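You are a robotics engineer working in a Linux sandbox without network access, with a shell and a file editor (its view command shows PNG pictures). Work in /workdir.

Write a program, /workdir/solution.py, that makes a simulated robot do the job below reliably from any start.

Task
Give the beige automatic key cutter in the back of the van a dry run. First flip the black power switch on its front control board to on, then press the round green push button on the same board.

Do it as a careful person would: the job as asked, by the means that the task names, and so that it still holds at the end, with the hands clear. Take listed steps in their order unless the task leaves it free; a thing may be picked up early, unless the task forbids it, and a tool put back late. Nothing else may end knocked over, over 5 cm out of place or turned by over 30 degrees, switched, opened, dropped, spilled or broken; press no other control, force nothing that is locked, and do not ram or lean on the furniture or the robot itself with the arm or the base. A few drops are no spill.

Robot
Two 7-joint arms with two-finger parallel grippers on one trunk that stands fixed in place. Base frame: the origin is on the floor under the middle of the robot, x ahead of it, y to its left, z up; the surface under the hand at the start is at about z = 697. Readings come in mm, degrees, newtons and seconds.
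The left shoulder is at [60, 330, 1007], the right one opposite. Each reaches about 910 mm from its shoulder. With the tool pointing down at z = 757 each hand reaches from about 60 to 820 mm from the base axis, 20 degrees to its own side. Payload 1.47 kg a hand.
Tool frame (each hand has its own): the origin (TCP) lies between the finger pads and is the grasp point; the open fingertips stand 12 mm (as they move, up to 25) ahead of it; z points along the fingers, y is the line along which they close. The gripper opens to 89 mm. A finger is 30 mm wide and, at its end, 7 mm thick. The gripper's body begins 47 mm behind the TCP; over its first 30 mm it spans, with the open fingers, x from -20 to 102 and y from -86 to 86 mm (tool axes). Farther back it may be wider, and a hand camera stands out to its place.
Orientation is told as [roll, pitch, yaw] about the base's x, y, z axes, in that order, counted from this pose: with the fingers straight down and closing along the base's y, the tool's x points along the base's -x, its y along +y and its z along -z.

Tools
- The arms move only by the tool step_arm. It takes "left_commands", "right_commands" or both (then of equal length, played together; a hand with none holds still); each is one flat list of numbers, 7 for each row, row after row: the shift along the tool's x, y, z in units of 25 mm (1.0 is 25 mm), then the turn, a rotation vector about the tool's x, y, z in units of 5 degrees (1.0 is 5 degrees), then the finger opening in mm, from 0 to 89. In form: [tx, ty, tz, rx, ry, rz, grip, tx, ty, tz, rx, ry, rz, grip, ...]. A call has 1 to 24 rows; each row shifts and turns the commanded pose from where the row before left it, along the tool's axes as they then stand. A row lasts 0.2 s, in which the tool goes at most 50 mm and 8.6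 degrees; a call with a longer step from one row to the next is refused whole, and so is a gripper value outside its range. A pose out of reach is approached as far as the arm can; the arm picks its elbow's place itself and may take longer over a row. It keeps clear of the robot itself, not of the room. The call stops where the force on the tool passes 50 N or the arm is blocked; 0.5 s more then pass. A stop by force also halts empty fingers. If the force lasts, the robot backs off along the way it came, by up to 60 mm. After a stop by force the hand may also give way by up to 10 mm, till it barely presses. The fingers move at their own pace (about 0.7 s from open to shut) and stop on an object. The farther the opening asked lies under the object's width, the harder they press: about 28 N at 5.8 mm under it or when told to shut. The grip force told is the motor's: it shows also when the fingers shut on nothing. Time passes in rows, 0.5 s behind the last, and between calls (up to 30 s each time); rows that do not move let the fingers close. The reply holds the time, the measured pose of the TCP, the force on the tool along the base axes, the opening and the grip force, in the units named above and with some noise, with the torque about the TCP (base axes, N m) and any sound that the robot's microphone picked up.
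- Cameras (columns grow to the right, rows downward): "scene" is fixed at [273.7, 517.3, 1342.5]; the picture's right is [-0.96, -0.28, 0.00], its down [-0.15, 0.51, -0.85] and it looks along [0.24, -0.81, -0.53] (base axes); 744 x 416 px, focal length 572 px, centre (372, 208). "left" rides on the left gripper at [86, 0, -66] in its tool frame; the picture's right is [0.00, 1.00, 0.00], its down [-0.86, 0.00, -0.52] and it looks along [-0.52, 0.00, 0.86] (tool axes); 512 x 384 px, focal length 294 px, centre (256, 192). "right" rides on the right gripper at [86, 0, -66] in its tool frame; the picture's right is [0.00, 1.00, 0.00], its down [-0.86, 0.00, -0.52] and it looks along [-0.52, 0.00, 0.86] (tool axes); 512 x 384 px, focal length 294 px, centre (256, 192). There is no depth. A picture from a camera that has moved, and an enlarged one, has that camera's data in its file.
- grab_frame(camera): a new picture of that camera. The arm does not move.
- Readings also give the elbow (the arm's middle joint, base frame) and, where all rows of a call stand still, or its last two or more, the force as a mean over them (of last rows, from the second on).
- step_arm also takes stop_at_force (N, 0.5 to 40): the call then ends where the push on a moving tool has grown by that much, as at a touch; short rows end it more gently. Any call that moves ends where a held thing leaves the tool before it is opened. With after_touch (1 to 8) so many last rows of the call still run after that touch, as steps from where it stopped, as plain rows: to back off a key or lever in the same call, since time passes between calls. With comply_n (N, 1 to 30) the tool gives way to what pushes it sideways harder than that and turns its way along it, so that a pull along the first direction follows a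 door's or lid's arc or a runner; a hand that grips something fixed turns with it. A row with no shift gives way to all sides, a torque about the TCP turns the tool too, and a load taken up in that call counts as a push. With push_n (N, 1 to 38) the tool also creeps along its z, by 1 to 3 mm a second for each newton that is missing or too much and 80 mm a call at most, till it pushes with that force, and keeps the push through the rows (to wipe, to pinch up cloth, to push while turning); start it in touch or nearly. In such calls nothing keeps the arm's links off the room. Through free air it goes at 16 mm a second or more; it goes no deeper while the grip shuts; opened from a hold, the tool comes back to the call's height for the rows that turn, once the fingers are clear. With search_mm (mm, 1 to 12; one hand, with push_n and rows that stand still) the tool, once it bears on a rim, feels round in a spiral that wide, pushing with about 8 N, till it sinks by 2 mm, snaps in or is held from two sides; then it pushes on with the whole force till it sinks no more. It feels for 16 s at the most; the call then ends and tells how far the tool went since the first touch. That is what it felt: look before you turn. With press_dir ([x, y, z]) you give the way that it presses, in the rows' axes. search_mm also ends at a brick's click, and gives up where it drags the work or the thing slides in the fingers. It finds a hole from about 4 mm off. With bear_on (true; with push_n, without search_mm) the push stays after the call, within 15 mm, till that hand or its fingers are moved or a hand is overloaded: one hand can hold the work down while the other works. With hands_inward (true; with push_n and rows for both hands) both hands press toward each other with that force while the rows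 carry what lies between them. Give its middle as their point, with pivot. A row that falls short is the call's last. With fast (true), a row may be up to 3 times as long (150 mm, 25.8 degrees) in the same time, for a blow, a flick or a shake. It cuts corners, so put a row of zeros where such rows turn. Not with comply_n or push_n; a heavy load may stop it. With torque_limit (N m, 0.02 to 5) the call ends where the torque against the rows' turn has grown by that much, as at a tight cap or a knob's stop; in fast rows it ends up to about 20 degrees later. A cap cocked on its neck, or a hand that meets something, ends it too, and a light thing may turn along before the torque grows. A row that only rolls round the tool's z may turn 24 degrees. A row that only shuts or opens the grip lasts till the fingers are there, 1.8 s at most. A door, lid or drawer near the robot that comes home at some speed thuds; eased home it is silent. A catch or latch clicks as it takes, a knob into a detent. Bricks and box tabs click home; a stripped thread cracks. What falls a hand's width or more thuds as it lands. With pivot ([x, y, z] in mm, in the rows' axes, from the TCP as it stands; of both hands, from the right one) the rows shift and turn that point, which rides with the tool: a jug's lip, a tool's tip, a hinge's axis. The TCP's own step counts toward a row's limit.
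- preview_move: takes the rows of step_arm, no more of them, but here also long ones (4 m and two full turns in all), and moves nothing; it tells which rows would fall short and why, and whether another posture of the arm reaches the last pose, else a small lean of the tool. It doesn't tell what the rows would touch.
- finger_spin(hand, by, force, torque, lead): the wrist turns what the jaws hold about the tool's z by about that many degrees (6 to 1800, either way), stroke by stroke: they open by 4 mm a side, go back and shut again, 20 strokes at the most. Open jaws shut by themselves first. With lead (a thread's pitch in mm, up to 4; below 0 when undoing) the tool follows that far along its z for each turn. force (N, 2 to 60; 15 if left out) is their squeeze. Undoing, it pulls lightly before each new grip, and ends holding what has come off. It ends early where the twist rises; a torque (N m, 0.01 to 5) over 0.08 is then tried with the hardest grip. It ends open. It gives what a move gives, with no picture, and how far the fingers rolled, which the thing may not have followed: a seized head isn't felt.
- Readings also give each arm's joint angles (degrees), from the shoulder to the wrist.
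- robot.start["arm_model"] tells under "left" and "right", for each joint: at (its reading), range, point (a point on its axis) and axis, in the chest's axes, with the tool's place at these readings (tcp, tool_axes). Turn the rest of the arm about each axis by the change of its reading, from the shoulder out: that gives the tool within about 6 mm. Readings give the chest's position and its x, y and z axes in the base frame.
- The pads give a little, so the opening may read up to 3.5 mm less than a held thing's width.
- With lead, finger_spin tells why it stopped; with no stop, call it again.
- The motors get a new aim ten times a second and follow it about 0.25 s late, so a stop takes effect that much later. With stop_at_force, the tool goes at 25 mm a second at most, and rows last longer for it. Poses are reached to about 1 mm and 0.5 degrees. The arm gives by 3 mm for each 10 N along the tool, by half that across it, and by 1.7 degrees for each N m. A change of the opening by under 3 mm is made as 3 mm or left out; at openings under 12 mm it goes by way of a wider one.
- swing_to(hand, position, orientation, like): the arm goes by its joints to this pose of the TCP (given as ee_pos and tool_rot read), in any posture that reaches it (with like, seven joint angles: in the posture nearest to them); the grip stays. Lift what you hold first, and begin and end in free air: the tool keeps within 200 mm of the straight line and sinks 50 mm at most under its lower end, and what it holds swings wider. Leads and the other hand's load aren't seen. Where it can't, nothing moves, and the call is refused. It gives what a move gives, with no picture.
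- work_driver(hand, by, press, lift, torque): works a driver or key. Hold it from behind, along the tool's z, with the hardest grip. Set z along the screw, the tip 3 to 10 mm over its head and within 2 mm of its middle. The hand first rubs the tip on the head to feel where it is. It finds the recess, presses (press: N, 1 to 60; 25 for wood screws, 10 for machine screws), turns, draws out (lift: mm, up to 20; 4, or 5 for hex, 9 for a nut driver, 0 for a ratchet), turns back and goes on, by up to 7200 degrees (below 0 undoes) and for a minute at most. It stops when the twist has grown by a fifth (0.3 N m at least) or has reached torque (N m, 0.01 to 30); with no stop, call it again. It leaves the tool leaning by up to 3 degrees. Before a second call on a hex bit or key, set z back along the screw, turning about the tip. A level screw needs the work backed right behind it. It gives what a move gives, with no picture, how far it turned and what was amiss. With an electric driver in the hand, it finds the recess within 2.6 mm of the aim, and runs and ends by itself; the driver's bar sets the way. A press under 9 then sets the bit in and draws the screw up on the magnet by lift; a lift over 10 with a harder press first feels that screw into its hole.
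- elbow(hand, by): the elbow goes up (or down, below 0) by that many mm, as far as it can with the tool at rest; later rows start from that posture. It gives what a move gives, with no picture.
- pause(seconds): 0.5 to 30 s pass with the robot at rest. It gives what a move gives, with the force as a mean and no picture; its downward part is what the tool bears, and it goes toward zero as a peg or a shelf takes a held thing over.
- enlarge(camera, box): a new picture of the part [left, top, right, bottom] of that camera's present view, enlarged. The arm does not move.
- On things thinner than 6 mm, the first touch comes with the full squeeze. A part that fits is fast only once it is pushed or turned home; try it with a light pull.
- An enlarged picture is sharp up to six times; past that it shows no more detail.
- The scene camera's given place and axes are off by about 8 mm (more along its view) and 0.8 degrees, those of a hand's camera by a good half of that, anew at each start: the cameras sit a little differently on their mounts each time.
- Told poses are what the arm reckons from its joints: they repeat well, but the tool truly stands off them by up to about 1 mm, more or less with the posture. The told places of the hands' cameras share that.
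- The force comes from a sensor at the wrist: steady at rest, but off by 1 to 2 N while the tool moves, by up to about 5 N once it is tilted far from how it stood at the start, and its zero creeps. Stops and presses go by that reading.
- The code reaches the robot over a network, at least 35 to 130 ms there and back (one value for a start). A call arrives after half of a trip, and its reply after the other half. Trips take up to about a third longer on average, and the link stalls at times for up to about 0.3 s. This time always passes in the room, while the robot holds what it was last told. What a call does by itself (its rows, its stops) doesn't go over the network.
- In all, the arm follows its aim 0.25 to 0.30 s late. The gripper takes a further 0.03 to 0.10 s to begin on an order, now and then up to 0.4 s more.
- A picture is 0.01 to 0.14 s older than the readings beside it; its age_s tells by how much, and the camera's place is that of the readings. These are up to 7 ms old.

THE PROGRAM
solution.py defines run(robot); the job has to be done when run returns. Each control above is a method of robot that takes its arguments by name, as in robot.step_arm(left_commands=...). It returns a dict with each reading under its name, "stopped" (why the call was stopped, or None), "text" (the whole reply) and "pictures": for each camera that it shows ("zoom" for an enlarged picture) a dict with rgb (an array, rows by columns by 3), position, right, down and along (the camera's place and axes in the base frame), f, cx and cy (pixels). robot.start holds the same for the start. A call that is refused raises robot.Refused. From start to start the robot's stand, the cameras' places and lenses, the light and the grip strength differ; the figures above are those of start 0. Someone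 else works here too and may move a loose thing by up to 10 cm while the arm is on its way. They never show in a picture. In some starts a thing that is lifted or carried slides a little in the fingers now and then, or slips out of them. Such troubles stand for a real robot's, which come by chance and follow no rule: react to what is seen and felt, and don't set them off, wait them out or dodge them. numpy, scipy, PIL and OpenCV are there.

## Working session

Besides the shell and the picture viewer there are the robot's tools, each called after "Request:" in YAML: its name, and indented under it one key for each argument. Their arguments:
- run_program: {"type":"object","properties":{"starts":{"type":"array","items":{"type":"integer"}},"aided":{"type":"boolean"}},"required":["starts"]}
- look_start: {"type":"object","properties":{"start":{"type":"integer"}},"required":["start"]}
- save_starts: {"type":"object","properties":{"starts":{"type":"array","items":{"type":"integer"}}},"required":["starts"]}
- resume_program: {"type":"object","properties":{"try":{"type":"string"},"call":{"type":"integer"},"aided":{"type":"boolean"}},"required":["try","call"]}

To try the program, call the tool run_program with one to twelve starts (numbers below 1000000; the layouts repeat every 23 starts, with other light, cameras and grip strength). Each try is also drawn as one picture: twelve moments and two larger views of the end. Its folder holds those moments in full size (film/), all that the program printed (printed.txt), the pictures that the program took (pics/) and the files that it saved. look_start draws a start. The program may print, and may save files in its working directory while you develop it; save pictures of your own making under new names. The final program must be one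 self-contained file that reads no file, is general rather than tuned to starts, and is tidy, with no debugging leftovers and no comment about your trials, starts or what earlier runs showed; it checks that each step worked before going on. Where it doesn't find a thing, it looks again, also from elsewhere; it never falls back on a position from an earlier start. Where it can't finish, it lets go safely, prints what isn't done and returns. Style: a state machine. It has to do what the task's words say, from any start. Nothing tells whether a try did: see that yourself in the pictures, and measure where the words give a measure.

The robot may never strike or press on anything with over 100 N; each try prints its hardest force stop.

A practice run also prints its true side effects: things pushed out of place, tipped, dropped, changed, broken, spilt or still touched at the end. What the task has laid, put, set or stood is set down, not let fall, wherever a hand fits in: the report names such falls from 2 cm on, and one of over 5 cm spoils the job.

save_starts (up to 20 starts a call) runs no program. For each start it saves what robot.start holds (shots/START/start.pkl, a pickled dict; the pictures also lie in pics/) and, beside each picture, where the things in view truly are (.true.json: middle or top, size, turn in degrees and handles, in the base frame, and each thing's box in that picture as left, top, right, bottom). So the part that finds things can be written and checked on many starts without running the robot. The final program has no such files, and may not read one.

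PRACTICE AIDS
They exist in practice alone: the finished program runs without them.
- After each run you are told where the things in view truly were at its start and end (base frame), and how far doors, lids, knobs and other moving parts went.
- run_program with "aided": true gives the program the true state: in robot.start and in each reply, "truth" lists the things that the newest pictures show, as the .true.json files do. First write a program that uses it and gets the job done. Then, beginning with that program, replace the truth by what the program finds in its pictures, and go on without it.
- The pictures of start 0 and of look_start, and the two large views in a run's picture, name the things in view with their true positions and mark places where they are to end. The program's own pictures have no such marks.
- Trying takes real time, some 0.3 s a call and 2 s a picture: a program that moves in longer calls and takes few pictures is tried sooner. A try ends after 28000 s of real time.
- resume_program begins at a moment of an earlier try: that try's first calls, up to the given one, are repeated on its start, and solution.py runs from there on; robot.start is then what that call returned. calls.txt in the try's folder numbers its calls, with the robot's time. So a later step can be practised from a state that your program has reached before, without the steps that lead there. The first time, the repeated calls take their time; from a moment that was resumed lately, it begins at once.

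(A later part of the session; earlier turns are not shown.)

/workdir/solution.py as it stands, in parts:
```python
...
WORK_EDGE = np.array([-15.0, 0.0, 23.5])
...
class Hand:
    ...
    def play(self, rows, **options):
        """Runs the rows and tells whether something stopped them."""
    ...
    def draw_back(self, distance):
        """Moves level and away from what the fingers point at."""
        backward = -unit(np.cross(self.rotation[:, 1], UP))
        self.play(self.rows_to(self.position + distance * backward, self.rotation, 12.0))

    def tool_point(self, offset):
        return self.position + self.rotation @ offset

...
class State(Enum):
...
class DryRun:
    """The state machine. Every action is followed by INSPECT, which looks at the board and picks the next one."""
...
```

```bash
cd /workdir && wc -l solution.py && cat -n solution.py | sed -n 1,420p
```

```text
577 solution.py
     1	"""Dry run of the automatic key cutter: flip its power switch on, then press its green button.
     2	
     3	The left hand works with shut fingertips and its own camera. The control board is located from
     4	pairs of pictures, and the camera's mounting error is measured on the fingertips themselves.
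     5	Lengths are in mm, angles in degrees and forces in N.
     6	"""
     7	from dataclasses import dataclass
     8	from enum import Enum, auto
     9	from typing import Optional
    10	
    11	import cv2
    12	import numpy as np
    13	from scipy import ndimage
    14	from scipy.spatial.transform import Rotation
    15	
    16	UP = np.array([0.0, 0.0, 1.0])
    17	TOOL_DOWN = np.diag([-1.0, 1.0, -1.0])
    18	SHUT, OPEN = 0.0, 89.0
    19	
    20	# The end of the shut fingertips in the tool frame: the camera sees its lower edge, its upper edge does the work.
    21	SEEN_EDGE = np.array([15.0, 0.0, 23.5])
    22	WORK_EDGE = np.array([-15.0, 0.0, 23.5])
    23	TIP_WIDTH = 12.4
    24	
    25	IDLE_PLACE = np.array([350.0, -300.0, 1110.0])
    26	CLEAR_PLACE = np.array([380.0, 140.0, 1080.0])
    27	WORK_PITCH = -72.0
    28	
    29	# Where to look for the board from: the camera's place, and the tool's pitch and yaw.
    30	VANTAGES = (
    31	    ((290.0, 10.0, 990.0), -50.0, 0.0),
    32	    ((270.0, 10.0, 1050.0), -38.0, 0.0),
    33	    ((290.0, 20.0, 1000.0), -48.0, -25.0),
    34	    ((290.0, 130.0, 1000.0), -48.0, 20.0),
    35	    ((260.0, 40.0, 1060.0), -60.0, 0.0),
    36	)
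    37	# Close views of the board, one for each try: the camera's distance, height over the button and sideways shift.
    38	CLOSE_VIEWS = ((205.0, 8.0, 15.0), (215.0, 16.0, 35.0), (195.0, 2.0, 0.0))
    39	# Spots of blank panel to show the fingertips against, leftward and upward of the board's middle.
    40	BLANK_SPOTS = ((0.0, -8.0), (-8.0, -13.0), (8.0, -13.0), (0.0, -18.0))
    41	HALF_BASELINE = 40.0
    42	
    43	GUARD_FORCE = 10.0
    44	FLIP_FORCES = (20.0, 28.0, 36.0)
    45	PRESS_FORCES = (8.0, 14.0, 24.0)
    46	
    47	
    48	def unit(vector):
    49	    return vector / np.linalg.norm(vector)
    50	
    51	
    52	def tool_rotation(roll, pitch, yaw):
    53	    return Rotation.from_euler("xyz", [roll, pitch, yaw], degrees=True).as_matrix() @ TOOL_DOWN
    54	
    55	
    56	def square(side):
    57	    return np.ones((int(side) // 2 * 2 + 1,) * 2, np.uint8)
    58	
    59	
    60	# Vision
    61	
    62	
    63	class Picture:
    64	    """A camera picture with its pinhole geometry; the first pixel has its middle at (0.5, 0.5)."""
    65	
    66	    def __init__(self, data, shift):
    67	        self.rgb = np.asarray(data["rgb"], np.float32)
    68	        self.position = np.array(data["position"], float) + shift
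    69	        self.axes = np.array([data["right"], data["down"], data["along"]], float).T
    70	        self.focal = float(data["f"])
    71	        self.centre = np.array([data["cx"], data["cy"]], float)
    72	
    73	    def at_depth(self, pixel, depth):
    74	        """The point that shows at a pixel and lies that far along the camera's view."""
    75	        offset = (np.asarray(pixel, float) - self.centre) / self.focal
    76	        return self.position + self.axes @ np.append(offset, 1.0) * depth
    77	
    78	    def project(self, points):
    79	        local = (points - self.position) @ self.axes
    80	        return self.centre + self.focal * local[..., :2] / np.maximum(local[..., 2:], 1.0)
    81	
    82	    def pixels_per_mm(self, point):
    83	        return self.focal / max((point - self.position) @ self.axes[:, 2], 1.0)
    84	
    85	
    86	def triangulate(pictures, sights):
    87	    """The point where the lines from each camera through its sight meet, or None if they pass each other."""
    88	    ways = [unit(sight - picture.position) for picture, sight in zip(pictures, sights)]
    89	    across = [np.eye(3) - np.outer(way, way) for way in ways]
    90	    pull = sum(a @ picture.position for a, picture in zip(across, pictures))
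    91	    point = np.linalg.lstsq(sum(across), pull, rcond=None)[0]
    92	    miss = max(np.linalg.norm(a @ (point - picture.position)) for a, picture in zip(across, pictures))
    93	    return point if miss < 2.0 else None
    94	
    95	
    96	def greenness(rgb):
    97	    red, green, blue = rgb[..., 0], rgb[..., 1], rgb[..., 2]
    98	    return (green - (2 * red + blue) / 3) / (green + 10.0)
    99	
   100	
   101	def green_discs(picture):
   102	    """Round green patches on a pale ground, as (middle pixel, diameter in pixels)."""
   103	    rgb = cv2.GaussianBlur(picture.rgb, (0, 0), 0.7)
   104	    green, red = greenness(rgb), rgb[..., 0]
   105	    found = []
   106	    for threshold in (0.14, 0.09, 0.2):
   107	        mask = cv2.morphologyEx((green > threshold).astype(np.uint8), cv2.MORPH_CLOSE, square(3))
   108	        for contour in cv2.findContours(mask, cv2.RETR_EXTERNAL, cv2.CHAIN_APPROX_SIMPLE)[0]:
   109	            hull = cv2.convexHull(contour)
   110	            area = cv2.contourArea(hull)
   111	            if area < 40 or len(hull) < 6 or cv2.contourArea(contour) < 0.75 * area:
   112	                continue
   113	            middle, sizes, angle = cv2.fitEllipse(hull)
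   114	            short, long = sorted(sizes)
   115	            if not (short > 0.5 * long and 0.83 < area / (np.pi * short * long / 4) < 1.1):
   116	                continue
   117	            ring, disc = np.zeros((2,) + red.shape, np.uint8)
   118	            cv2.ellipse(ring, (middle, (1.5 * sizes[0], 1.5 * sizes[1]), angle), 1, 2)
   119	            cv2.ellipse(disc, (middle, sizes, angle), 1, -1)
   120	            ring, disc, middle = ring > 0, disc > 0, np.array(middle) + 0.5
   121	            if (ring.any() and np.percentile(red[ring], 30) > 1.2 * np.median(red[disc])
   122	                    and np.median(green[disc]) > np.median(green[ring]) + 0.08
   123	                    and all(np.linalg.norm(middle - other) > short for other, _ in found)):
   124	                found.append((middle, long + 1.0))
   125	    return found
   126	
   127	
   128	def button_candidates(first, second):
   129	    """The places of the green discs of a push button's size that both pictures show."""
   130	    others = green_discs(second)
   131	    for pixel, size in green_discs(first):
   132	        for other_pixel, other_size in others:
   133	            point = triangulate((first, second), (first.at_depth(pixel, 100), second.at_depth(other_pixel, 100)))
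   134	            if (point is not None and 14 < size / first.pixels_per_mm(point) < 34
   135	                    and 14 < other_size / second.pixels_per_mm(point) < 34):
   136	                yield point
   137	
   138	
   139	class FaceOnView:
   140	    """A picture redrawn on an upright plane through the button, with the display and the switch marked out."""
   141	
   142	    STEP = 0.3
   143	
   144	    def __init__(self, picture, button, inward):
   145	        self.button, self.left = button, np.cross(UP, inward)
   146	        self.across, self.height = np.meshgrid(np.arange(-160, 160, self.STEP), np.arange(-70, 110, self.STEP))
   147	        pixels = picture.project(self.point(self.across[..., None], self.height[..., None])) - 0.5
   148	        smooth = cv2.GaussianBlur(picture.rgb, (0, 0), 0.6)
   149	        self.rgb = cv2.remap(smooth, pixels.astype(np.float32), None, cv2.INTER_LINEAR)
   150	
   151	        # The red channel best parts the bluish-black fittings from the beige panel and from shadows on it.
   152	        red = cv2.blur(self.rgb[..., 0], (3, 3))
   153	        radius = np.hypot(self.across, self.height)
   154	        self.on_button, self.by_button = radius < 14, (radius > 14) & (radius < 19)
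   155	        local_level = cv2.morphologyEx(cv2.blur(red, (9, 9)), cv2.MORPH_CLOSE, square(65 / self.STEP))
   156	        self.panel_level = np.maximum(local_level, 0.7 * np.median(red[self.by_button]) + 1.0)
   157	        self.shade = red / self.panel_level
   158	
   159	        self.display = self.dark_part(0.7, (1500, 12000), self.height > 0)
   160	        self.switch = None
   161	        if self.display is not None:
   162	            span = self.across[self.display]
   163	            in_row = (self.across > span.min() - 15) & (self.across < span.max() + 15) & (np.abs(self.height) < 15)
   164	            self.switch = self.without_shadow(self.dark_part(0.6, (130, 1000), in_row))
   165	
   166	    def point(self, across, height):
   167	        return self.button + across * self.left + height * UP
   168	
   169	    def dark_part(self, threshold, areas, region):
   170	        """The largest dark patch that the panel surrounds, of a size within areas and mostly in the region."""
   171	        brush = cv2.getStructuringElement(cv2.MORPH_ELLIPSE, (11, 11))
   172	        dark = cv2.morphologyEx((self.shade < threshold).astype(np.uint8), cv2.MORPH_OPEN, brush) > 0
   173	        pale, _ = ndimage.label(~dark)
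   174	        panel = pale == np.bincount(pale[self.by_button & ~dark], minlength=1).argmax()
   175	        labels, count = ndimage.label(ndimage.binary_fill_holes(panel) & ~panel)
   176	        parts = (labels == index for index in range(1, count + 1))
   177	        fitting = (part for part in parts if areas[0] < part.sum() * self.STEP ** 2 < areas[1]
   178	                   and not self.on_button[part].any() and region[part].mean() > 0.5)
   179	        return max(fitting, key=np.sum, default=None)
   180	
   181	    def without_shadow(self, part):
   182	        if part is None:
   183	            return None
   184	        body = np.percentile(self.shade[part], 30)
   185	        solid = part & (self.shade < body + 0.25 * (1 - body))
   186	        solid = cv2.morphologyEx(solid.astype(np.uint8), cv2.MORPH_OPEN, np.ones((3, 11), np.uint8)) > 0
   187	        return solid if solid.any() else None
   188	
   189	    def display_ends(self):
   190	        """The middles of the display's right and left edges."""
   191	        middle = self.height[self.display].mean()
   192	        band = self.display & (np.abs(self.height - middle) < 6)
   193	        rows = band.any(axis=1)
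   194	        right = np.where(band, self.across, np.inf).min(axis=1)[rows].mean()
   195	        left = np.where(band, self.across, -np.inf).max(axis=1)[rows].mean()
   196	        return self.point(right, middle), self.point(left, middle)
   197	
   198	    def switch_ends(self):
   199	        """The middles of the lower and upper ends of the switch's outline."""
   200	        across, height = self.across[self.switch], self.height[self.switch]
   201	        return [self.point(across[np.abs(height - end) < 3].mean(), end) for end in (height.min(), height.max())]
   202	
   203	    def display_is_lit(self):
   204	        inside = self.rgb[self.display]
   205	        glowing = (greenness(inside) > 0.2) & (inside[:, 1] > 0.5 * self.panel_level[self.display])
   206	        return glowing.mean() > 0.02
   207	
   208	
   209	@dataclass
   210	class Switch:
   211	    """The toggle, by the outer end of its paddle and the far side of the barrel that it turns on."""
   212	
   213	    tip: np.ndarray
   214	    root: np.ndarray
   215	
   216	    @property
   217	    def is_up(self):
   218	        return self.tip[2] > self.root[2]
   219	
   220	
   221	@dataclass
   222	class Board:
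   223	    """The control board; inward is the level direction into it, middle lies between its two controls."""
   224	
   225	    button: np.ndarray
   226	    middle: np.ndarray
   227	    inward: np.ndarray
   228	    lit: bool
   229	    switch: Optional[Switch]
   230	
   231	    @property
   232	    def left(self):
   233	        return np.cross(UP, self.inward)
   234	
   235	    @property
   236	    def work_rotation(self):
   237	        return tool_rotation(0.0, WORK_PITCH, np.degrees(np.arctan2(self.inward[1], self.inward[0])))
   238	
   239	
   240	def read_switch(pictures, views, button, inward):
   241	    """The switch as both views show it, or None if what they show isn't a toggle at one of its stops."""
   242	    if any(view.switch is None for view in views):
   243	        return None
   244	    ends = [triangulate(pictures, sights) for sights in zip(*(view.switch_ends() for view in views))]
   245	    if any(end is None for end in ends):
   246	        return None
   247	    tip, root = sorted(ends, key=lambda end: end @ inward)
   248	    paddle = tip - root
   249	    plausible = (13 < -paddle @ inward < 32 and abs(paddle @ np.cross(UP, inward)) < 5
   250	                 and 12 < abs(paddle[2]) < 30 and -14 < (root - button) @ inward < 4)
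   251	    return Switch(tip, root) if plausible else None
   252	
   253	
   254	def read_board(pictures):
   255	    """The board with a green button under a display that two pictures, taken side by side, show; or None."""
   256	    facing = unit(np.cross(pictures[0].axes[:, 0], UP))
   257	    for button in button_candidates(*pictures):
   258	        views = [FaceOnView(picture, button, facing) for picture in pictures]
   259	        if any(view.display is None for view in views):
   260	            continue
   261	        right, left = (triangulate(pictures, sights) for sights in zip(*(view.display_ends() for view in views)))
   262	        if right is None or left is None:
   263	            continue
   264	        inward = unit(np.cross(left - right, UP))
   265	        if inward @ facing < 0.7 or abs((left - button) @ inward) > 12:
   266	            continue
   267	        leftward = np.cross(UP, inward)
   268	        middle = button + leftward * (((right + left) / 2 - button) @ leftward)
   269	        lit = all(view.display_is_lit() for view in views)
   270	        return Board(button, middle, inward, lit, read_switch(pictures, views, button, inward))
   271	    return None
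   272	
   273	
   274	def seen_fingertips(picture, expected):
   275	    """Where the picture puts the lower edge of the shut fingertips, judged by their known width; or None."""
   276	    red = cv2.GaussianBlur(picture.rgb[..., 0], (0, 0), 1.0)
   277	    width = TIP_WIDTH * picture.pixels_per_mm(expected)
   278	    dark = (red < (np.percentile(red, 3) + np.percentile(red, 65)) / 2).astype(np.uint8)
   279	    labels, _ = ndimage.label(cv2.morphologyEx(dark, cv2.MORPH_OPEN, square(0.1 * width)))
   280	    at_wrist = labels[-1][labels[-1] > 0]
   281	    if not at_wrist.size:
   282	        return None
   283	    fingers = labels == np.bincount(at_wrist).argmax()
   284	    top = fingers.any(axis=1).argmax()
   285	    rows = np.arange(top + int(0.12 * width), min(top + int(0.5 * width), len(fingers)))
   286	    if top == 0 or len(rows) < 0.25 * width:
   287	        return None
   288	    corners = []
   289	    for side in (fingers[rows].argmax(axis=1), fingers.shape[1] - fingers[rows, ::-1].argmax(axis=1)):
   290	        line = np.polyfit(rows + 0.5 - top, side, 1)
   291	        if abs(line[0]) > 0.3 or np.abs(np.polyval(line, rows + 0.5 - top) - side).max() > 0.03 * width:
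   292	            return None
   293	        corners.append(line[1])
   294	    span = corners[1] - corners[0]
   295	    if not 0.78 * width < span < 1.35 * width:
   296	        return None
   297	    end = np.median(fingers[:, max(int(corners[0]) + 3, 0):int(corners[1]) - 3].argmax(axis=0))
   298	    return picture.at_depth((np.mean(corners), end), TIP_WIDTH * picture.focal / span)
   299	
   300	
   301	# Motion
   302	
   303	
   304	class Obstructed(Exception):
   305	    """A move through what should be free air was stopped or fell short."""
   306	
   307	
   308	class Hand:
   309	    """One arm with its camera. Moves are straight lines from the pose last read."""
   310	
   311	    def __init__(self, robot, side, grip):
   312	        self.robot, self.side, self.grip = robot, side, grip
   313	        self.clicked = False
   314	        self.camera_error = np.zeros(3)
   315	        self.take_reading(robot.start)
   316	        self.camera_place = self.rotation.T @ (robot.start["pictures"][side]["position"] - self.position)
   317	
   318	    def take_reading(self, reply):
   319	        self.position = np.array(reply[self.side + "_ee_pos"], float)
   320	        self.rotation = tool_rotation(*reply[self.side + "_tool_rot"])
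   321	        self.clicked = self.clicked or "click" in str(reply.get("heard") or "")
   322	
   323	    def rows_to(self, position, rotation, step):
   324	        turn = Rotation.from_matrix(self.rotation.T @ rotation).as_rotvec()
   325	        shift = position - self.position
   326	        count = int(max(np.linalg.norm(shift) / step, np.degrees(np.linalg.norm(turn)) / 6.0)) + 1
   327	        rows = []
   328	        for index in range(count):
   329	            axes = self.rotation @ Rotation.from_rotvec(turn * index / count).as_matrix()
   330	            rows.append([*(axes.T @ shift / count / 25), *(np.degrees(turn) / count / 5), self.grip])
   331	        return rows
   332	
   333	    def shift_row(self, shift):
   334	        return [*(self.rotation.T @ shift / 25), 0.0, 0.0, 0.0, self.grip]
   335	
   336	    def play(self, rows, **options):
   337	        """Runs the rows and tells whether something stopped them."""
   338	        for first in range(0, len(rows), 24):
   339	            commands = [float(value) for row in rows[first:first + 24] for value in row]
   340	            reply = self.robot.step_arm(**{self.side + "_commands": commands}, **options)
   341	            self.take_reading(reply)
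   342	            if reply["stopped"]:
   343	                return True
   344	        return False
   345	
   346	    def move(self, position, rotation, guarded=False):
   347	        """Goes to a pose through free air; a guarded move is slow and ends at a light touch."""
   348	        options = {"stop_at_force": GUARD_FORCE} if guarded else {}
   349	        for _ in range(3):
   350	            stopped = self.play(self.rows_to(position, rotation, 20.0), **options)
   351	            if stopped:
   352	                break
   353	            if np.linalg.norm(self.position - position) < 2.5:
   354	                return
   355	        if np.linalg.norm(self.position - position) > 6.0 or stopped:
   356	            raise Obstructed(f"the {self.side} hand was held up at {np.round(self.position).tolist()}")
   357	
   358	    def place_edge(self, point, rotation, guarded=False):
   359	        self.move(point - rotation @ WORK_EDGE, rotation, guarded)
   360	
   361	    def place_camera(self, point, rotation, guarded=False):
   362	        self.move(point - rotation @ (self.camera_place + self.camera_error), rotation, guarded)
   363	
   364	    def draw_back(self, distance):
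   365	        """Moves level and away from what the fingers point at."""
   366	        backward = -unit(np.cross(self.rotation[:, 1], UP))
   367	        self.play(self.rows_to(self.position + distance * backward, self.rotation, 12.0))
   368	
   369	    def tool_point(self, offset):
   370	        return self.position + self.rotation @ offset
   371	
   372	    def picture(self, box=None):
   373	        if box is None:
   374	            data = self.robot.grab_frame(camera=self.side)["pictures"][self.side]
   375	        else:
   376	            data = self.robot.enlarge(camera=self.side, box=box)["pictures"]["zoom"]
   377	        return Picture(data, self.rotation @ self.camera_error)
   378	
   379	    def picture_pair(self, middle, rotation, guarded=False):
   380	        """Two pictures from either side of a point, the nearer side first."""
   381	        sides = [middle + sign * HALF_BASELINE * rotation[:, 1] for sign in (1, -1)]
   382	        sides.sort(key=lambda side: np.linalg.norm(side - self.tool_point(self.camera_place)))
   383	        self.place_camera(sides[0], rotation, guarded)
   384	        first = self.picture()
   385	        self.place_camera(sides[1], rotation)
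   386	        return first, self.picture()
   387	
   388	
   389	# The job
   390	
   391	
   392	class State(Enum):
   393	    MAKE_ROOM = auto()
   394	    SEARCH = auto()
   395	    INSPECT = auto()
   396	    CALIBRATE = auto()
   397	    FLIP = auto()
   398	    PRESS = auto()
   399	    RECOVER = auto()
   400	    WITHDRAW = auto()
   401	    END = auto()
   402	
   403	
   404	class DryRun:
   405	    """The state machine. Every action is followed by INSPECT, which looks at the board and picks the next one."""
   406	
   407	    MAX_SEARCHES = 4
   408	    MAX_RECOVERIES = 3
   409	    MAX_STEPS = 40
   410	
   411	    def __init__(self, robot):
   412	        self.robot = robot
   413	        self.hand = Hand(robot, "left", SHUT)
   414	        self.idle_hand = Hand(robot, "right", OPEN)
   415	        self.board = None
   416	        self.calibrated = self.switch_clicked = self.power_on = self.pressed = False
   417	        self.searches = self.flips = self.presses = self.recoveries = 0
   418	        self.trouble = None
   419	        self.handlers = {
   420	            State.MAKE_ROOM: self.make_room,
```

```bash
cd /workdir && cat -n solution.py | sed -n 420,600p; ls runs; ls runs/006*
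```

```text
   420	            State.MAKE_ROOM: self.make_room,
   421	            State.SEARCH: self.search,
   422	            State.INSPECT: self.inspect,
   423	            State.CALIBRATE: self.calibrate,
   424	            State.FLIP: self.flip,
   425	            State.PRESS: self.press,
   426	            State.RECOVER: self.recover,
   427	            State.WITHDRAW: self.withdraw,
   428	        }
   429	
   430	    def run(self):
   431	        state, steps = State.MAKE_ROOM, 0
   432	        while state is not State.END:
   433	            steps += 1
   434	            if steps > self.MAX_STEPS:
   435	                state = self.give_up("too many attempts")
   436	            try:
   437	                state = self.handlers[state]()
   438	            except (Obstructed, self.robot.Refused) as error:
   439	                state = self.after_error(state, error)
   440	        self.report()
   441	
   442	    def after_error(self, state, error):
   443	        print(f"{state.name}: {error}")
   444	        self.trouble = str(error)
   445	        if state is State.WITHDRAW:
   446	            return State.END
   447	        self.recoveries += 1
   448	        return State.RECOVER if self.recoveries <= self.MAX_RECOVERIES else State.WITHDRAW
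   449	
   450	    def give_up(self, reason):
   451	        self.trouble = reason
   452	        return State.WITHDRAW
   453	
   454	    def make_room(self):
   455	        self.idle_hand.move(IDLE_PLACE, TOOL_DOWN)
   456	        self.hand.move(CLEAR_PLACE, tool_rotation(0.0, -20.0, 0.0))
   457	        return State.SEARCH
   458	
   459	    def search(self):
   460	        """Finds the board roughly, from well back."""
   461	        self.searches += 1
   462	        if self.searches > self.MAX_SEARCHES:
   463	            return self.give_up("the control board could not be made out")
   464	        for place, pitch, yaw in VANTAGES:
   465	            self.board = read_board(self.hand.picture_pair(np.array(place), tool_rotation(0.0, pitch, yaw)))
   466	            if self.board is not None:
   467	                return State.INSPECT
   468	        return State.SEARCH
   469	
   470	    def inspect(self):
   471	        """Measures the board from close by and reads the state of the switch."""
   472	        for distance, height, shift in CLOSE_VIEWS:
   473	            known = self.board
   474	            middle = known.middle - distance * known.inward + height * UP + shift * known.left
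   475	            closing_in = (middle - self.hand.tool_point(self.hand.camera_place)) @ known.inward > 20.0
   476	            self.board = read_board(self.hand.picture_pair(middle, known.work_rotation, closing_in))
   477	            if self.board is None:
   478	                self.board = known
   479	            elif self.board.switch is not None:
   480	                return self.next_action()
   481	        return State.SEARCH
   482	
   483	    def next_action(self):
   484	        self.power_on = self.board.switch.is_up and (self.board.lit or self.switch_clicked)
   485	        if not self.calibrated:
   486	            return State.CALIBRATE
   487	        if not self.power_on:
   488	            self.pressed = False
   489	            return State.FLIP
   490	        return State.WITHDRAW if self.pressed else State.PRESS
   491	
   492	    def calibrate(self):
   493	        """Shows the fingertips to the camera against blank panel, to learn where the camera really sits."""
   494	        board, hand, rotation = self.board, self.hand, self.board.work_rotation
   495	        sight = rotation @ (SEEN_EDGE - hand.camera_place)
   496	        for across, height in BLANK_SPOTS:
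   497	            spot = board.middle + across * board.left + height * UP
   498	            hand.move(spot - 70.0 * sight / (sight @ board.inward) - rotation @ SEEN_EDGE, rotation, guarded=True)
   499	            expected = hand.tool_point(SEEN_EDGE)
   500	            column, row = (int(value) for value in hand.picture().project(expected))
   501	            seen = seen_fingertips(hand.picture([column - 72, row - 50, column + 72, row + 58]), expected)
   502	            if seen is not None:
   503	                hand.camera_error = hand.rotation.T @ (expected - seen)
   504	                board.middle = board.middle + expected - seen
   505	                self.calibrated = True
   506	                return State.INSPECT
   507	        return State.SEARCH
   508	
   509	    def button_in_place(self):
   510	        picture = self.hand.picture()
   511	        pixel, tolerance = picture.project(self.board.button), 4.0 * picture.pixels_per_mm(self.board.button)
   512	        return any(np.linalg.norm(middle - pixel) < tolerance for middle, _ in green_discs(picture))
   513	
   514	    def flip(self):
   515	        """Slips the fingertips under the paddle and lifts it, drawing back a little as its end swings out."""
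   516	        board, hand, rotation = self.board, self.hand, self.board.work_rotation
   517	        if board.switch.is_up:
   518	            return self.give_up("the switch is up, but the machine shows no sign of power")
   519	        if self.flips == len(FLIP_FORCES):
   520	            return self.give_up("the switch does not stay on")
   521	        tip, root = board.switch.tip, board.switch.root
   522	        start = tip + 14.0 * board.inward - 14.0 * UP
   523	        end = tip + 3.0 * board.inward + (root[2] - tip[2] - 5.0) * UP
   524	        hand.place_edge(start - 55.0 * board.inward, rotation)
   525	        if not self.button_in_place():
   526	            return State.RECOVER
   527	        hand.place_edge(start, rotation, guarded=True)
   528	        hand.clicked = False
   529	        hand.play(hand.rows_to(end - rotation @ WORK_EDGE, rotation, 2.0), stop_at_force=FLIP_FORCES[self.flips])
   530	        self.flips += 1
   531	        hand.draw_back(45.0)
   532	        self.switch_clicked = hand.clicked
   533	        return State.INSPECT
   534	
   535	    def press(self):
   536	        """Pushes the button to its stop, holds it there for a moment and listens for its click."""
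   537	        board, hand, rotation = self.board, self.hand, self.board.work_rotation
   538	        if self.presses == len(PRESS_FORCES):
   539	            return self.give_up("the button does not click")
   540	        aim = board.button + 2.0 * UP
   541	        hand.place_edge(aim - 50.0 * board.inward, rotation)
   542	        hand.place_edge(aim - 10.0 * board.inward, rotation, guarded=True)
   543	        hand.clicked = False
   544	        force = PRESS_FORCES[self.presses]
   545	        approach = [hand.shift_row(board.inward * (16.0 + 0.5 * force) / 18)] * 18
   546	        hold = [hand.shift_row(board.inward * depth) for depth in (1.5, 1.5, 0.0, 0.0)]
   547	        touched = hand.play(approach + hold, stop_at_force=force, after_touch=len(hold))
   548	        self.presses += 1
   549	        print("DBG", touched, hand.clicked, hand.tool_point(WORK_EDGE) - aim, self.robot.pause(seconds=0.5)["left_ft_force"])
   550	        on_button = abs((hand.tool_point(WORK_EDGE) - aim) @ board.inward) < 6.0
   551	        hand.draw_back(50.0)
   552	        self.pressed = touched and on_button and hand.clicked
   553	        return State.INSPECT
   554	
   555	    def recover(self):
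   556	        """Backs away from whatever is in front of the hand and starts over."""
   557	        if self.board is not None:
   558	            self.hand.draw_back(50.0)
   559	        return State.MAKE_ROOM
   560	
   561	    def withdraw(self):
   562	        if self.board is not None:
   563	            self.hand.draw_back(50.0)
   564	        self.hand.move(CLEAR_PLACE, tool_rotation(0.0, -40.0, 0.0))
   565	        return State.END
   566	
   567	    def report(self):
   568	        if self.power_on and self.pressed:
   569	            print("Done: the power switch is on and the green button has been pressed.")
   570	            return
   571	        missing = [] if self.power_on else ["switching the power on"]
   572	        missing += [] if self.pressed else ["pressing the green button"]
   573	        print(f"Not done: {' and '.join(missing)} ({self.trouble}).")
   574	
   575	
   576	def run(robot):
   577	    DryRun(robot).run()
003_start0
004_start0
005_start1
005_start10
005_start11
005_start13
005_start18
005_start2
005_start3
005_start4
005_start5
005_start9
006_start6
006_start7
006_start8
runs/006_start6:
calls.txt
film
film.png
pics
printed.txt
solution.py

runs/006_start7:
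calls.txt
film
film.png
pics
printed.txt
solution.py

runs/006_start8:
calls.txt
film
film.png
pics
printed.txt
solution.py
```

```bash
cd /workdir && python - <<'EOF'
p='solution.py'
s=open(p).read()
old=s[s.index("        touched = hand.play(approach + hold"):s.index("        return State.INSPECT\n\n    def recover")]
new='''        hand.play(approach + hold, stop_at_force=force, after_touch=len(hold))
        self.presses += 1
        on_button = abs((hand.tool_point(WORK_EDGE) - aim) @ board.inward) < 6.0
        hand.draw_back(50.0)
        self.pressed = on_button and hand.clicked
'''
s=s.replace(old,new)
open(p,'w').write(s)
EOF
sed -n 535,556p solution.py; cat runs/006_start6/calls.txt | head -80; cat runs/006_start6/printed.txt
```

```text
    def press(self):
        """Pushes the button to its stop, holds it there for a moment and listens for its click."""
        board, hand, rotation = self.board, self.hand, self.board.work_rotation
        if self.presses == len(PRESS_FORCES):
            return self.give_up("the button does not click")
        aim = board.button + 2.0 * UP
        hand.place_edge(aim - 50.0 * board.inward, rotation)
        hand.place_edge(aim - 10.0 * board.inward, rotation, guarded=True)
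        hand.clicked = False
        force = PRESS_FORCES[self.presses]
        approach = [hand.shift_row(board.inward * (16.0 + 0.5 * force) / 18)] * 18
        hold = [hand.shift_row(board.inward * depth) for depth in (1.5, 1.5, 0.0, 0.0)]
        hand.play(approach + hold, stop_at_force=force, after_touch=len(hold))
        self.presses += 1
        on_button = abs((hand.tool_point(WORK_EDGE) - aim) @ board.inward) < 6.0
        hand.draw_back(50.0)
        self.pressed = on_button and hand.clicked
        return State.INSPECT

    def recover(self):
        """Backs away from whatever is in front of the hand and starts over."""
        if self.board is not None:
1 2.2 s step_arm
2 3.6 s step_arm
3 5.3 s step_arm
4 5.4 s grab_frame
5 6.8 s step_arm
6 6.8 s grab_frame
7 13.7 s step_arm
8 13.8 s grab_frame
9 15.3 s step_arm
10 15.4 s grab_frame
11 20.3 s step_arm
12 20.3 s grab_frame
13 20.4 s enlarge
14 21.9 s step_arm
15 22.0 s grab_frame
16 23.4 s step_arm
17 23.4 s grab_frame
18 25.5 s step_arm
19 25.5 s grab_frame
20 28.3 s step_arm
21 32.1 s step_arm
22 33.5 s step_arm
23 35.1 s step_arm
24 35.1 s grab_frame
25 36.7 s step_arm
26 36.7 s grab_frame
27 38.6 s step_arm
28 40.9 s step_arm
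29 45.6 s step_arm
30 46.6 s pause
31 48.2 s step_arm
32 49.8 s step_arm
33 49.8 s grab_frame
34 51.2 s step_arm
35 51.2 s grab_frame
36 53.6 s step_arm
37 55.8 s step_arm
38 60.8 s step_arm
39 61.8 s pause
40 63.4 s step_arm
41 65.0 s step_arm
42 65.0 s grab_frame
43 66.6 s step_arm
44 66.7 s grab_frame
45 69.0 s step_arm
46 71.1 s step_arm
47 76.3 s step_arm
48 77.4 s pause
49 79.0 s step_arm
50 80.5 s step_arm
51 80.6 s grab_frame
52 82.0 s step_arm
53 82.0 s grab_frame
54 83.9 s step_arm
55 86.5 s step_arm
DBG False True [ 1.08100937 -0.88309582  0.12054226] [-6.3, 2.6, 1.4]
DBG False True [ 0.8076802  -0.17140305 -0.88152094] [-6.4, 2.4, 0.4]
DBG False True [ 1.2432088  -0.53699075 -0.28104125] [-7.1, 2.0, 0.8]
Not done: pressing the green button (the button does not click).
```

Request:
run_program:
  starts: [12,14,15]

```text
start 12: the program ran to its end; ended at 59 s after 36 calls; force stops 0; side effects: none; picture: runs/007_start12/film.png
truly, at the start (base frame, mm): automatic key cutter power switch middle [615.0, 47.0, 865.0], turned to -0.0 degrees (shut 0.0, open 50.0); automatic key cutter start button middle [636.0, -42.0, 872.0], slid to -0.0 (shut 0.0, open 2.0); automatic key cutter clamp knob middle [619.0, -38.0, 768.0], turned to 0.0 degrees (shut 0.0, open 180.0); automatic key cutter clamp jaw middle [618.0, -13.0, 776.0], slid to 0.0 (shut 0.0, open 6.0); code cutter clamp knob middle [606.0, -253.0, 763.0], turned to 0.0 degrees (shut 0.0, open 180.0); code cutter clamp jaw middle [630.0, -252.0, 771.0], slid to 0.0 (shut 0.0, open 6.0); automatic key cutter carriage middle [603.0, 0.0, 754.0], slid to 0.0 (shut 0.0, open 50.0); code cutter depth slide middle [640.0, -233.0, 760.0], slid to 0.0 (shut 0.0, open 12.0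); automatic key cutter end mill middle [659.0, 10.0, 786.0], turned to -0.0 degrees (shut 0.0, open 360.0); code cutter cross slide middle [636.0, -241.0, 746.0], slid to 0.0 (shut 0.0, open 17.0); code cutter space crank middle [642.0, -159.0, 729.0], turned to 0.0 degrees (shut 0.0, open 1440.0); code cutter depth crank middle [576.0, -283.0, 729.0], turned to 0.0 degrees (shut 0.0, open 360.0); code cutter milling wheel middle [686.0, -261.0, 768.0], turned to 0.0 degrees (shut 0.0, open 360.0); automatic key cutter middle [705.0, 5.0, 856.0], turned -88.0 degrees; code cutter middle [734.0, -269.0, 783.0], turned -88.0 degrees; parts cup middle [719.0, -465.0, 975.0], turned -90.0 degrees
truly, at the end (base frame, mm): automatic key cutter power switch middle [615.0, 47.0, 878.0], turned to 49.9 degrees (shut 0.0, open 50.0); automatic key cutter start button middle [636.0, -42.0, 872.0], slid to -0.0 (shut 0.0, open 2.0); automatic key cutter clamp jaw middle [618.0, -13.0, 776.0], slid to 0.0 (shut 0.0, open 6.0); automatic key cutter carriage middle [603.0, 0.0, 754.0], slid to 0.0 (shut 0.0, open 50.0); automatic key cutter end mill middle [659.0, 10.0, 786.0], turned to 0.0 degrees (shut 0.0, open 360.0); parts cup middle [719.0, -465.0, 975.0], turned -90.0 degrees; lock cylinder middle [719.0, -465.0, 967.0], turned -84.0 degrees; automatic key cutter clamp knob middle [619.0, -38.0, 768.0], turned to 0.0 degrees (shut 0.0, open 180.0); code cutter clamp knob middle [606.0, -253.0, 763.0], turned to 0.0 degrees (shut 0.0, open 180.0); code cutter clamp jaw middle [630.0, -252.0, 771.0], slid to 0.0 (shut 0.0, open 6.0); code cutter depth crank middle [576.0, -283.0, 729.0], turned to 0.0 degrees (shut 0.0, open 360.0)
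truly, parts that move: automatic key cutter power switch turns from 0 (shut) to 50 (open) degrees: -0 at the start, -0 to 49.9 on the way, 49.9 at the end; automatic key cutter start button slides from 0 (shut) to 2 (open) mm: -0 at the start, -0 to 2 on the way, -0 at the end; automatic key cutter clamp knob turns from 0 (shut) to 180 (open) degrees: 0 at the start, 0 to 0 on the way, 0 at the end; automatic key cutter clamp jaw slides from 0 (shut) to 6 (open) mm: 0 at the start, 0 to 0 on the way, 0 at the end; code cutter clamp knob turns from 0 (shut) to 180 (open) degrees: 0 at the start, 0 to 0 on the way, 0 at the end; code cutter clamp jaw slides from 0 (shut) to 6 (open) mm: 0 at the start, 0 to 0 on the way, 0 at the end; automatic key cutter carriage slides from 0 (shut) to 50 (open) mm: 0 at the start, 0 to 0 on the way, 0 at the end; code cutter depth slide slides from 0 (shut) to 12 (open) mm: 0 at the start, 0 to 0 on the way, 0 at the end
Done: the power switch is on and the green button has been pressed.

start 14: the program ran to its end; ended at 53 s after 36 calls; force stops 0; side effects: none; picture: runs/007_start14/film.png
truly, at the start (base frame, mm): automatic key cutter power switch middle [565.0, -3.0, 865.0], turned to -0.0 degrees (shut 0.0, open 50.0); automatic key cutter start button middle [586.0, -93.0, 872.0], slid to -0.0 (shut 0.0, open 2.0); automatic key cutter clamp jaw middle [568.0, -63.0, 776.0], slid to 0.0 (shut 0.0, open 6.0); decoder case middle [650.0, 350.0, 818.0], turned -84.0 degrees; automatic key cutter clamp knob middle [569.0, -88.0, 768.0], turned to 0.0 degrees (shut 0.0, open 180.0); automatic key cutter carriage middle [553.0, -50.0, 754.0], slid to 0.0 (shut 0.0, open 50.0); automatic key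 cutter end mill middle [609.0, -40.0, 786.0], turned to -0.0 degrees (shut 0.0, open 360.0); code cutter clamp knob middle [556.0, -303.0, 763.0], turned to 0.0 degrees (shut 0.0, open 180.0); code cutter clamp jaw middle [580.0, -302.0, 771.0], slid to 0.0 (shut 0.0, open 6.0); code cutter depth slide middle [590.0, -283.0, 760.0], slid to 0.0 (shut 0.0, open 12.0); automatic key cutter middle [655.0, -45.0, 856.0], turned -88.0 degrees; code cutter space crank middle [592.0, -209.0, 729.0], turned to 0.0 degrees (shut 0.0, open 1440.0); code cutter cross slide middle [586.0, -291.0, 746.0], slid to 0.0 (shut 0.0, open 17.0); code cutter depth crank middle [526.0, -333.0, 729.0], turned to 0.0 degrees (shut 0.0, open 360.0); code cutter milling wheel middle [636.0, -311.0, 768.0], turned to 0.0 degrees (shut 0.0, open 360.0)
truly, at the end (base frame, mm): automatic key cutter power switch middle [565.0, -3.0, 878.0], turned to 49.9 degrees (shut 0.0, open 50.0); automatic key cutter start button middle [586.0, -93.0, 872.0], slid to -0.0 (shut 0.0, open 2.0); code cutter clamp knob middle [556.0, -303.0, 763.0], turned to 0.0 degrees (shut 0.0, open 180.0); code cutter clamp jaw middle [580.0, -302.0, 771.0], slid to 0.0 (shut 0.0, open 6.0); parts cup middle [669.0, -516.0, 975.0], turned -90.0 degrees; automatic key cutter clamp jaw middle [568.0, -63.0, 776.0], slid to 0.0 (shut 0.0, open 6.0); automatic key cutter end mill middle [609.0, -40.0, 786.0], turned to 0.0 degrees (shut 0.0, open 360.0); automatic key cutter carriage middle [553.0, -50.0, 754.0], slid to 0.0 (shut 0.0, open 50.0); code cutter depth crank middle [526.0, -333.0, 729.0], turned to 0.0 degrees (shut 0.0, open 360.0); code cutter depth slide middle [590.0, -283.0, 760.0], slid to 0.0 (shut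 0.0, open 12.0); automatic key cutter clamp knob middle [569.0, -88.0, 768.0], turned to 0.0 degrees (shut 0.0, open 180.0); code cutter cross slide middle [586.0, -291.0, 746.0], slid to 0.0 (shut 0.0, open 17.0); decoder case middle [650.0, 350.0, 818.0], turned -84.0 degrees; automatic key cutter middle [655.0, -45.0, 856.0], turned -88.0 degrees; code cutter milling wheel middle [636.0, -311.0, 768.0], turned to 0.0 degrees (shut 0.0, open 360.0)
truly, parts that move: automatic key cutter power switch turns from 0 (shut) to 50 (open) degrees: -0 at the start, -0 to 49.9 on the way, 49.9 at the end; automatic key cutter start button slides from 0 (shut) to 2 (open) mm: -0 at the start, -0 to 2 on the way, -0 at the end; automatic key cutter clamp jaw slides from 0 (shut) to 6 (open) mm: 0 at the start, 0 to 0 on the way, 0 at the end; automatic key cutter clamp knob turns from 0 (shut) to 180 (open) degrees: 0 at the start, 0 to 0 on the way, 0 at the end; automatic key cutter carriage slides from 0 (shut) to 50 (open) mm: 0 at the start, 0 to 0 on the way, 0 at the end; automatic key cutter end mill turns from 0 (shut) to 360 (open) degrees: -0 at the start, -0 to -0 on the way, 0 at the end; code cutter clamp knob turns from 0 (shut) to 180 (open) degrees: 0 at the start, 0 to 0 on the way, 0 at the end; code cutter clamp jaw slides from 0 (shut) to 6 (open) mm: 0 at the start, 0 to 0 on the way, 0 at the end
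Done: the power switch is on and the green button has been pressed.

start 15: the program ran to its end; ended at 55 s after 36 calls; force stops 0; side effects: none; picture: runs/007_start15/film.png
truly, at the start (base frame, mm): automatic key cutter power switch middle [565.0, 47.0, 865.0], turned to -0.0 degrees (shut 0.0, open 50.0); automatic key cutter start button middle [586.0, -43.0, 872.0], slid to -0.0 (shut 0.0, open 2.0); code cutter clamp knob middle [556.0, -253.0, 763.0], turned to 0.0 degrees (shut 0.0, open 180.0); code cutter clamp jaw middle [580.0, -252.0, 771.0], slid to 0.0 (shut 0.0, open 6.0); code cutter depth slide middle [590.0, -233.0, 760.0], slid to 0.0 (shut 0.0, open 12.0); code cutter cross slide middle [586.0, -241.0, 746.0], slid to 0.0 (shut 0.0, open 17.0); code cutter depth crank middle [526.0, -283.0, 729.0], turned to 0.0 degrees (shut 0.0, open 360.0); automatic key cutter clamp knob middle [569.0, -38.0, 768.0], turned to 0.0 degrees (shut 0.0, open 180.0); parts cup middle [669.0, -466.0, 975.0], turned -90.0 degrees; automatic key cutter clamp jaw middle [568.0, -13.0, 776.0], slid to 0.0 (shut 0.0, open 6.0); code cutter milling wheel middle [636.0, -261.0, 768.0], turned to 0.0 degrees (shut 0.0, open 360.0); code cutter space crank middle [592.0, -159.0, 729.0], turned to 0.0 degrees (shut 0.0, open 1440.0); automatic key cutter carriage middle [553.0, 0.0, 754.0], slid to 0.0 (shut 0.0, open 50.0); automatic key cutter end mill middle [609.0, 10.0, 786.0], turned to -0.0 degrees (shut 0.0, open 360.0); automatic key cutter middle [655.0, 5.0, 856.0], turned -88.0 degrees; code cutter motor switch middle [759.0, -327.0, 840.0], turned to -0.0 degrees (shut 0.0, open 50.0)
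truly, at the end (base frame, mm): automatic key cutter power switch middle [565.0, 47.0, 878.0], turned to 49.9 degrees (shut 0.0, open 50.0); automatic key cutter start button middle [586.0, -43.0, 872.0], slid to -0.0 (shut 0.0, open 2.0); parts cup middle [669.0, -466.0, 975.0], turned -90.0 degrees; automatic key cutter clamp jaw middle [568.0, -13.0, 776.0], slid to 0.0 (shut 0.0, open 6.0); automatic key cutter end mill middle [609.0, 10.0, 786.0], turned to 0.0 degrees (shut 0.0, open 360.0); automatic key cutter carriage middle [553.0, 0.0, 754.0], slid to 0.0 (shut 0.0, open 50.0); code cutter clamp knob middle [556.0, -253.0, 763.0], turned to 0.0 degrees (shut 0.0, open 180.0); automatic key cutter clamp knob middle [569.0, -38.0, 768.0], turned to 0.0 degrees (shut 0.0, open 180.0); code cutter clamp jaw middle [580.0, -252.0, 771.0], slid to 0.0 (shut 0.0, open 6.0); code cutter depth crank middle [526.0, -283.0, 729.0], turned to 0.0 degrees (shut 0.0, open 360.0); parts cup middle [669.0, -539.0, 975.0], turned -90.0 degrees; automatic key cutter middle [655.0, 5.0, 856.0], turned -88.0 degrees; code cutter depth slide middle [590.0, -233.0, 760.0], slid to 0.0 (shut 0.0, open 12.0); code cutter cross slide middle [586.0, -241.0, 746.0], slid to 0.0 (shut 0.0, open 17.0); code cutter milling wheel middle [636.0, -261.0, 768.0], turned to 0.0 degrees (shut 0.0, open 360.0)
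truly, parts that move: automatic key cutter power switch turns from 0 (shut) to 50 (open) degrees: -0 at the start, -0 to 49.9 on the way, 49.9 at the end; automatic key cutter start button slides from 0 (shut) to 2 (open) mm: -0 at the start, -0 to 2 on the way, -0 at the end; code cutter clamp knob turns from 0 (shut) to 180 (open) degrees: 0 at the start, 0 to 0 on the way, 0 at the end; code cutter clamp jaw slides from 0 (shut) to 6 (open) mm: 0 at the start, 0 to 0 on the way, 0 at the end; code cutter depth slide slides from 0 (shut) to 12 (open) mm: 0 at the start, 0 to 0 on the way, 0 at the end; code cutter cross slide slides from 0 (shut) to 17 (open) mm: 0 at the start, 0 to 0 on the way, 0 at the end; code cutter depth crank turns from 0 (shut) to 360 (open) degrees: 0 at the start, 0 to 0 on the way, 0 at the end; automatic key cutter clamp knob turns from 0 (shut) to 180 (open) degrees: 0 at the start, 0 to 0 on the way, 0 at the end
Done: the power switch is on and the green button has been pressed.
```

View /workdir/runs/007_start14/film.png

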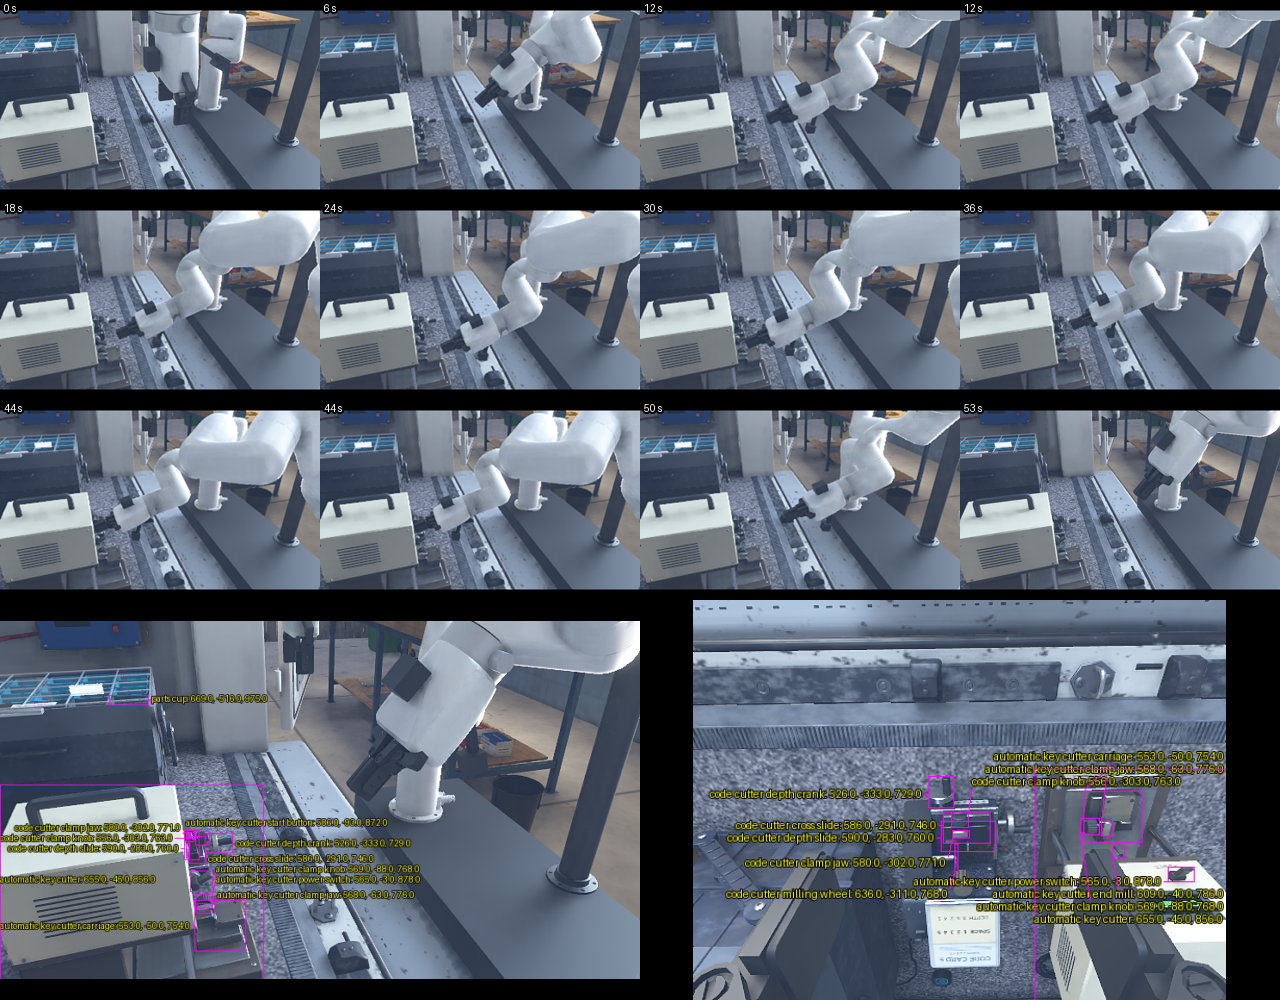

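```bash
cd /workdir && cp solution.py dev/final_v1.py && cat >> solution.py <<'EOF'


# ---- temporary fault injection
_read_board, _seen, _in_place = read_board, seen_fingertips, DryRun.button_in_place
_n = {"board": 0, "tips": 0, "place": 0}


def read_board(pictures):
    _n["board"] += 1
    b = _read_board(pictures)
    print("board", _n["board"], None if b is None else (np.round(b.button).tolist(), b.lit,
          None if b.switch is None else np.round(b.switch.tip).tolist()))
    return None if _n["board"] in (1, 2, 3, 4, 5, 7, 8) else b


def seen_fingertips(picture, expected):
    _n["tips"] += 1
    s = _seen(picture, expected)
    print("tips", None if s is None else np.round(expected - s, 1).tolist())
    return s if _n["tips"] > 3 else None


def _button_in_place(self):
    _n["place"] += 1
    return _in_place(self) and _n["place"] > 1


DryRun.button_in_place = _button_in_place
EOF
```

```text
(no output)
```

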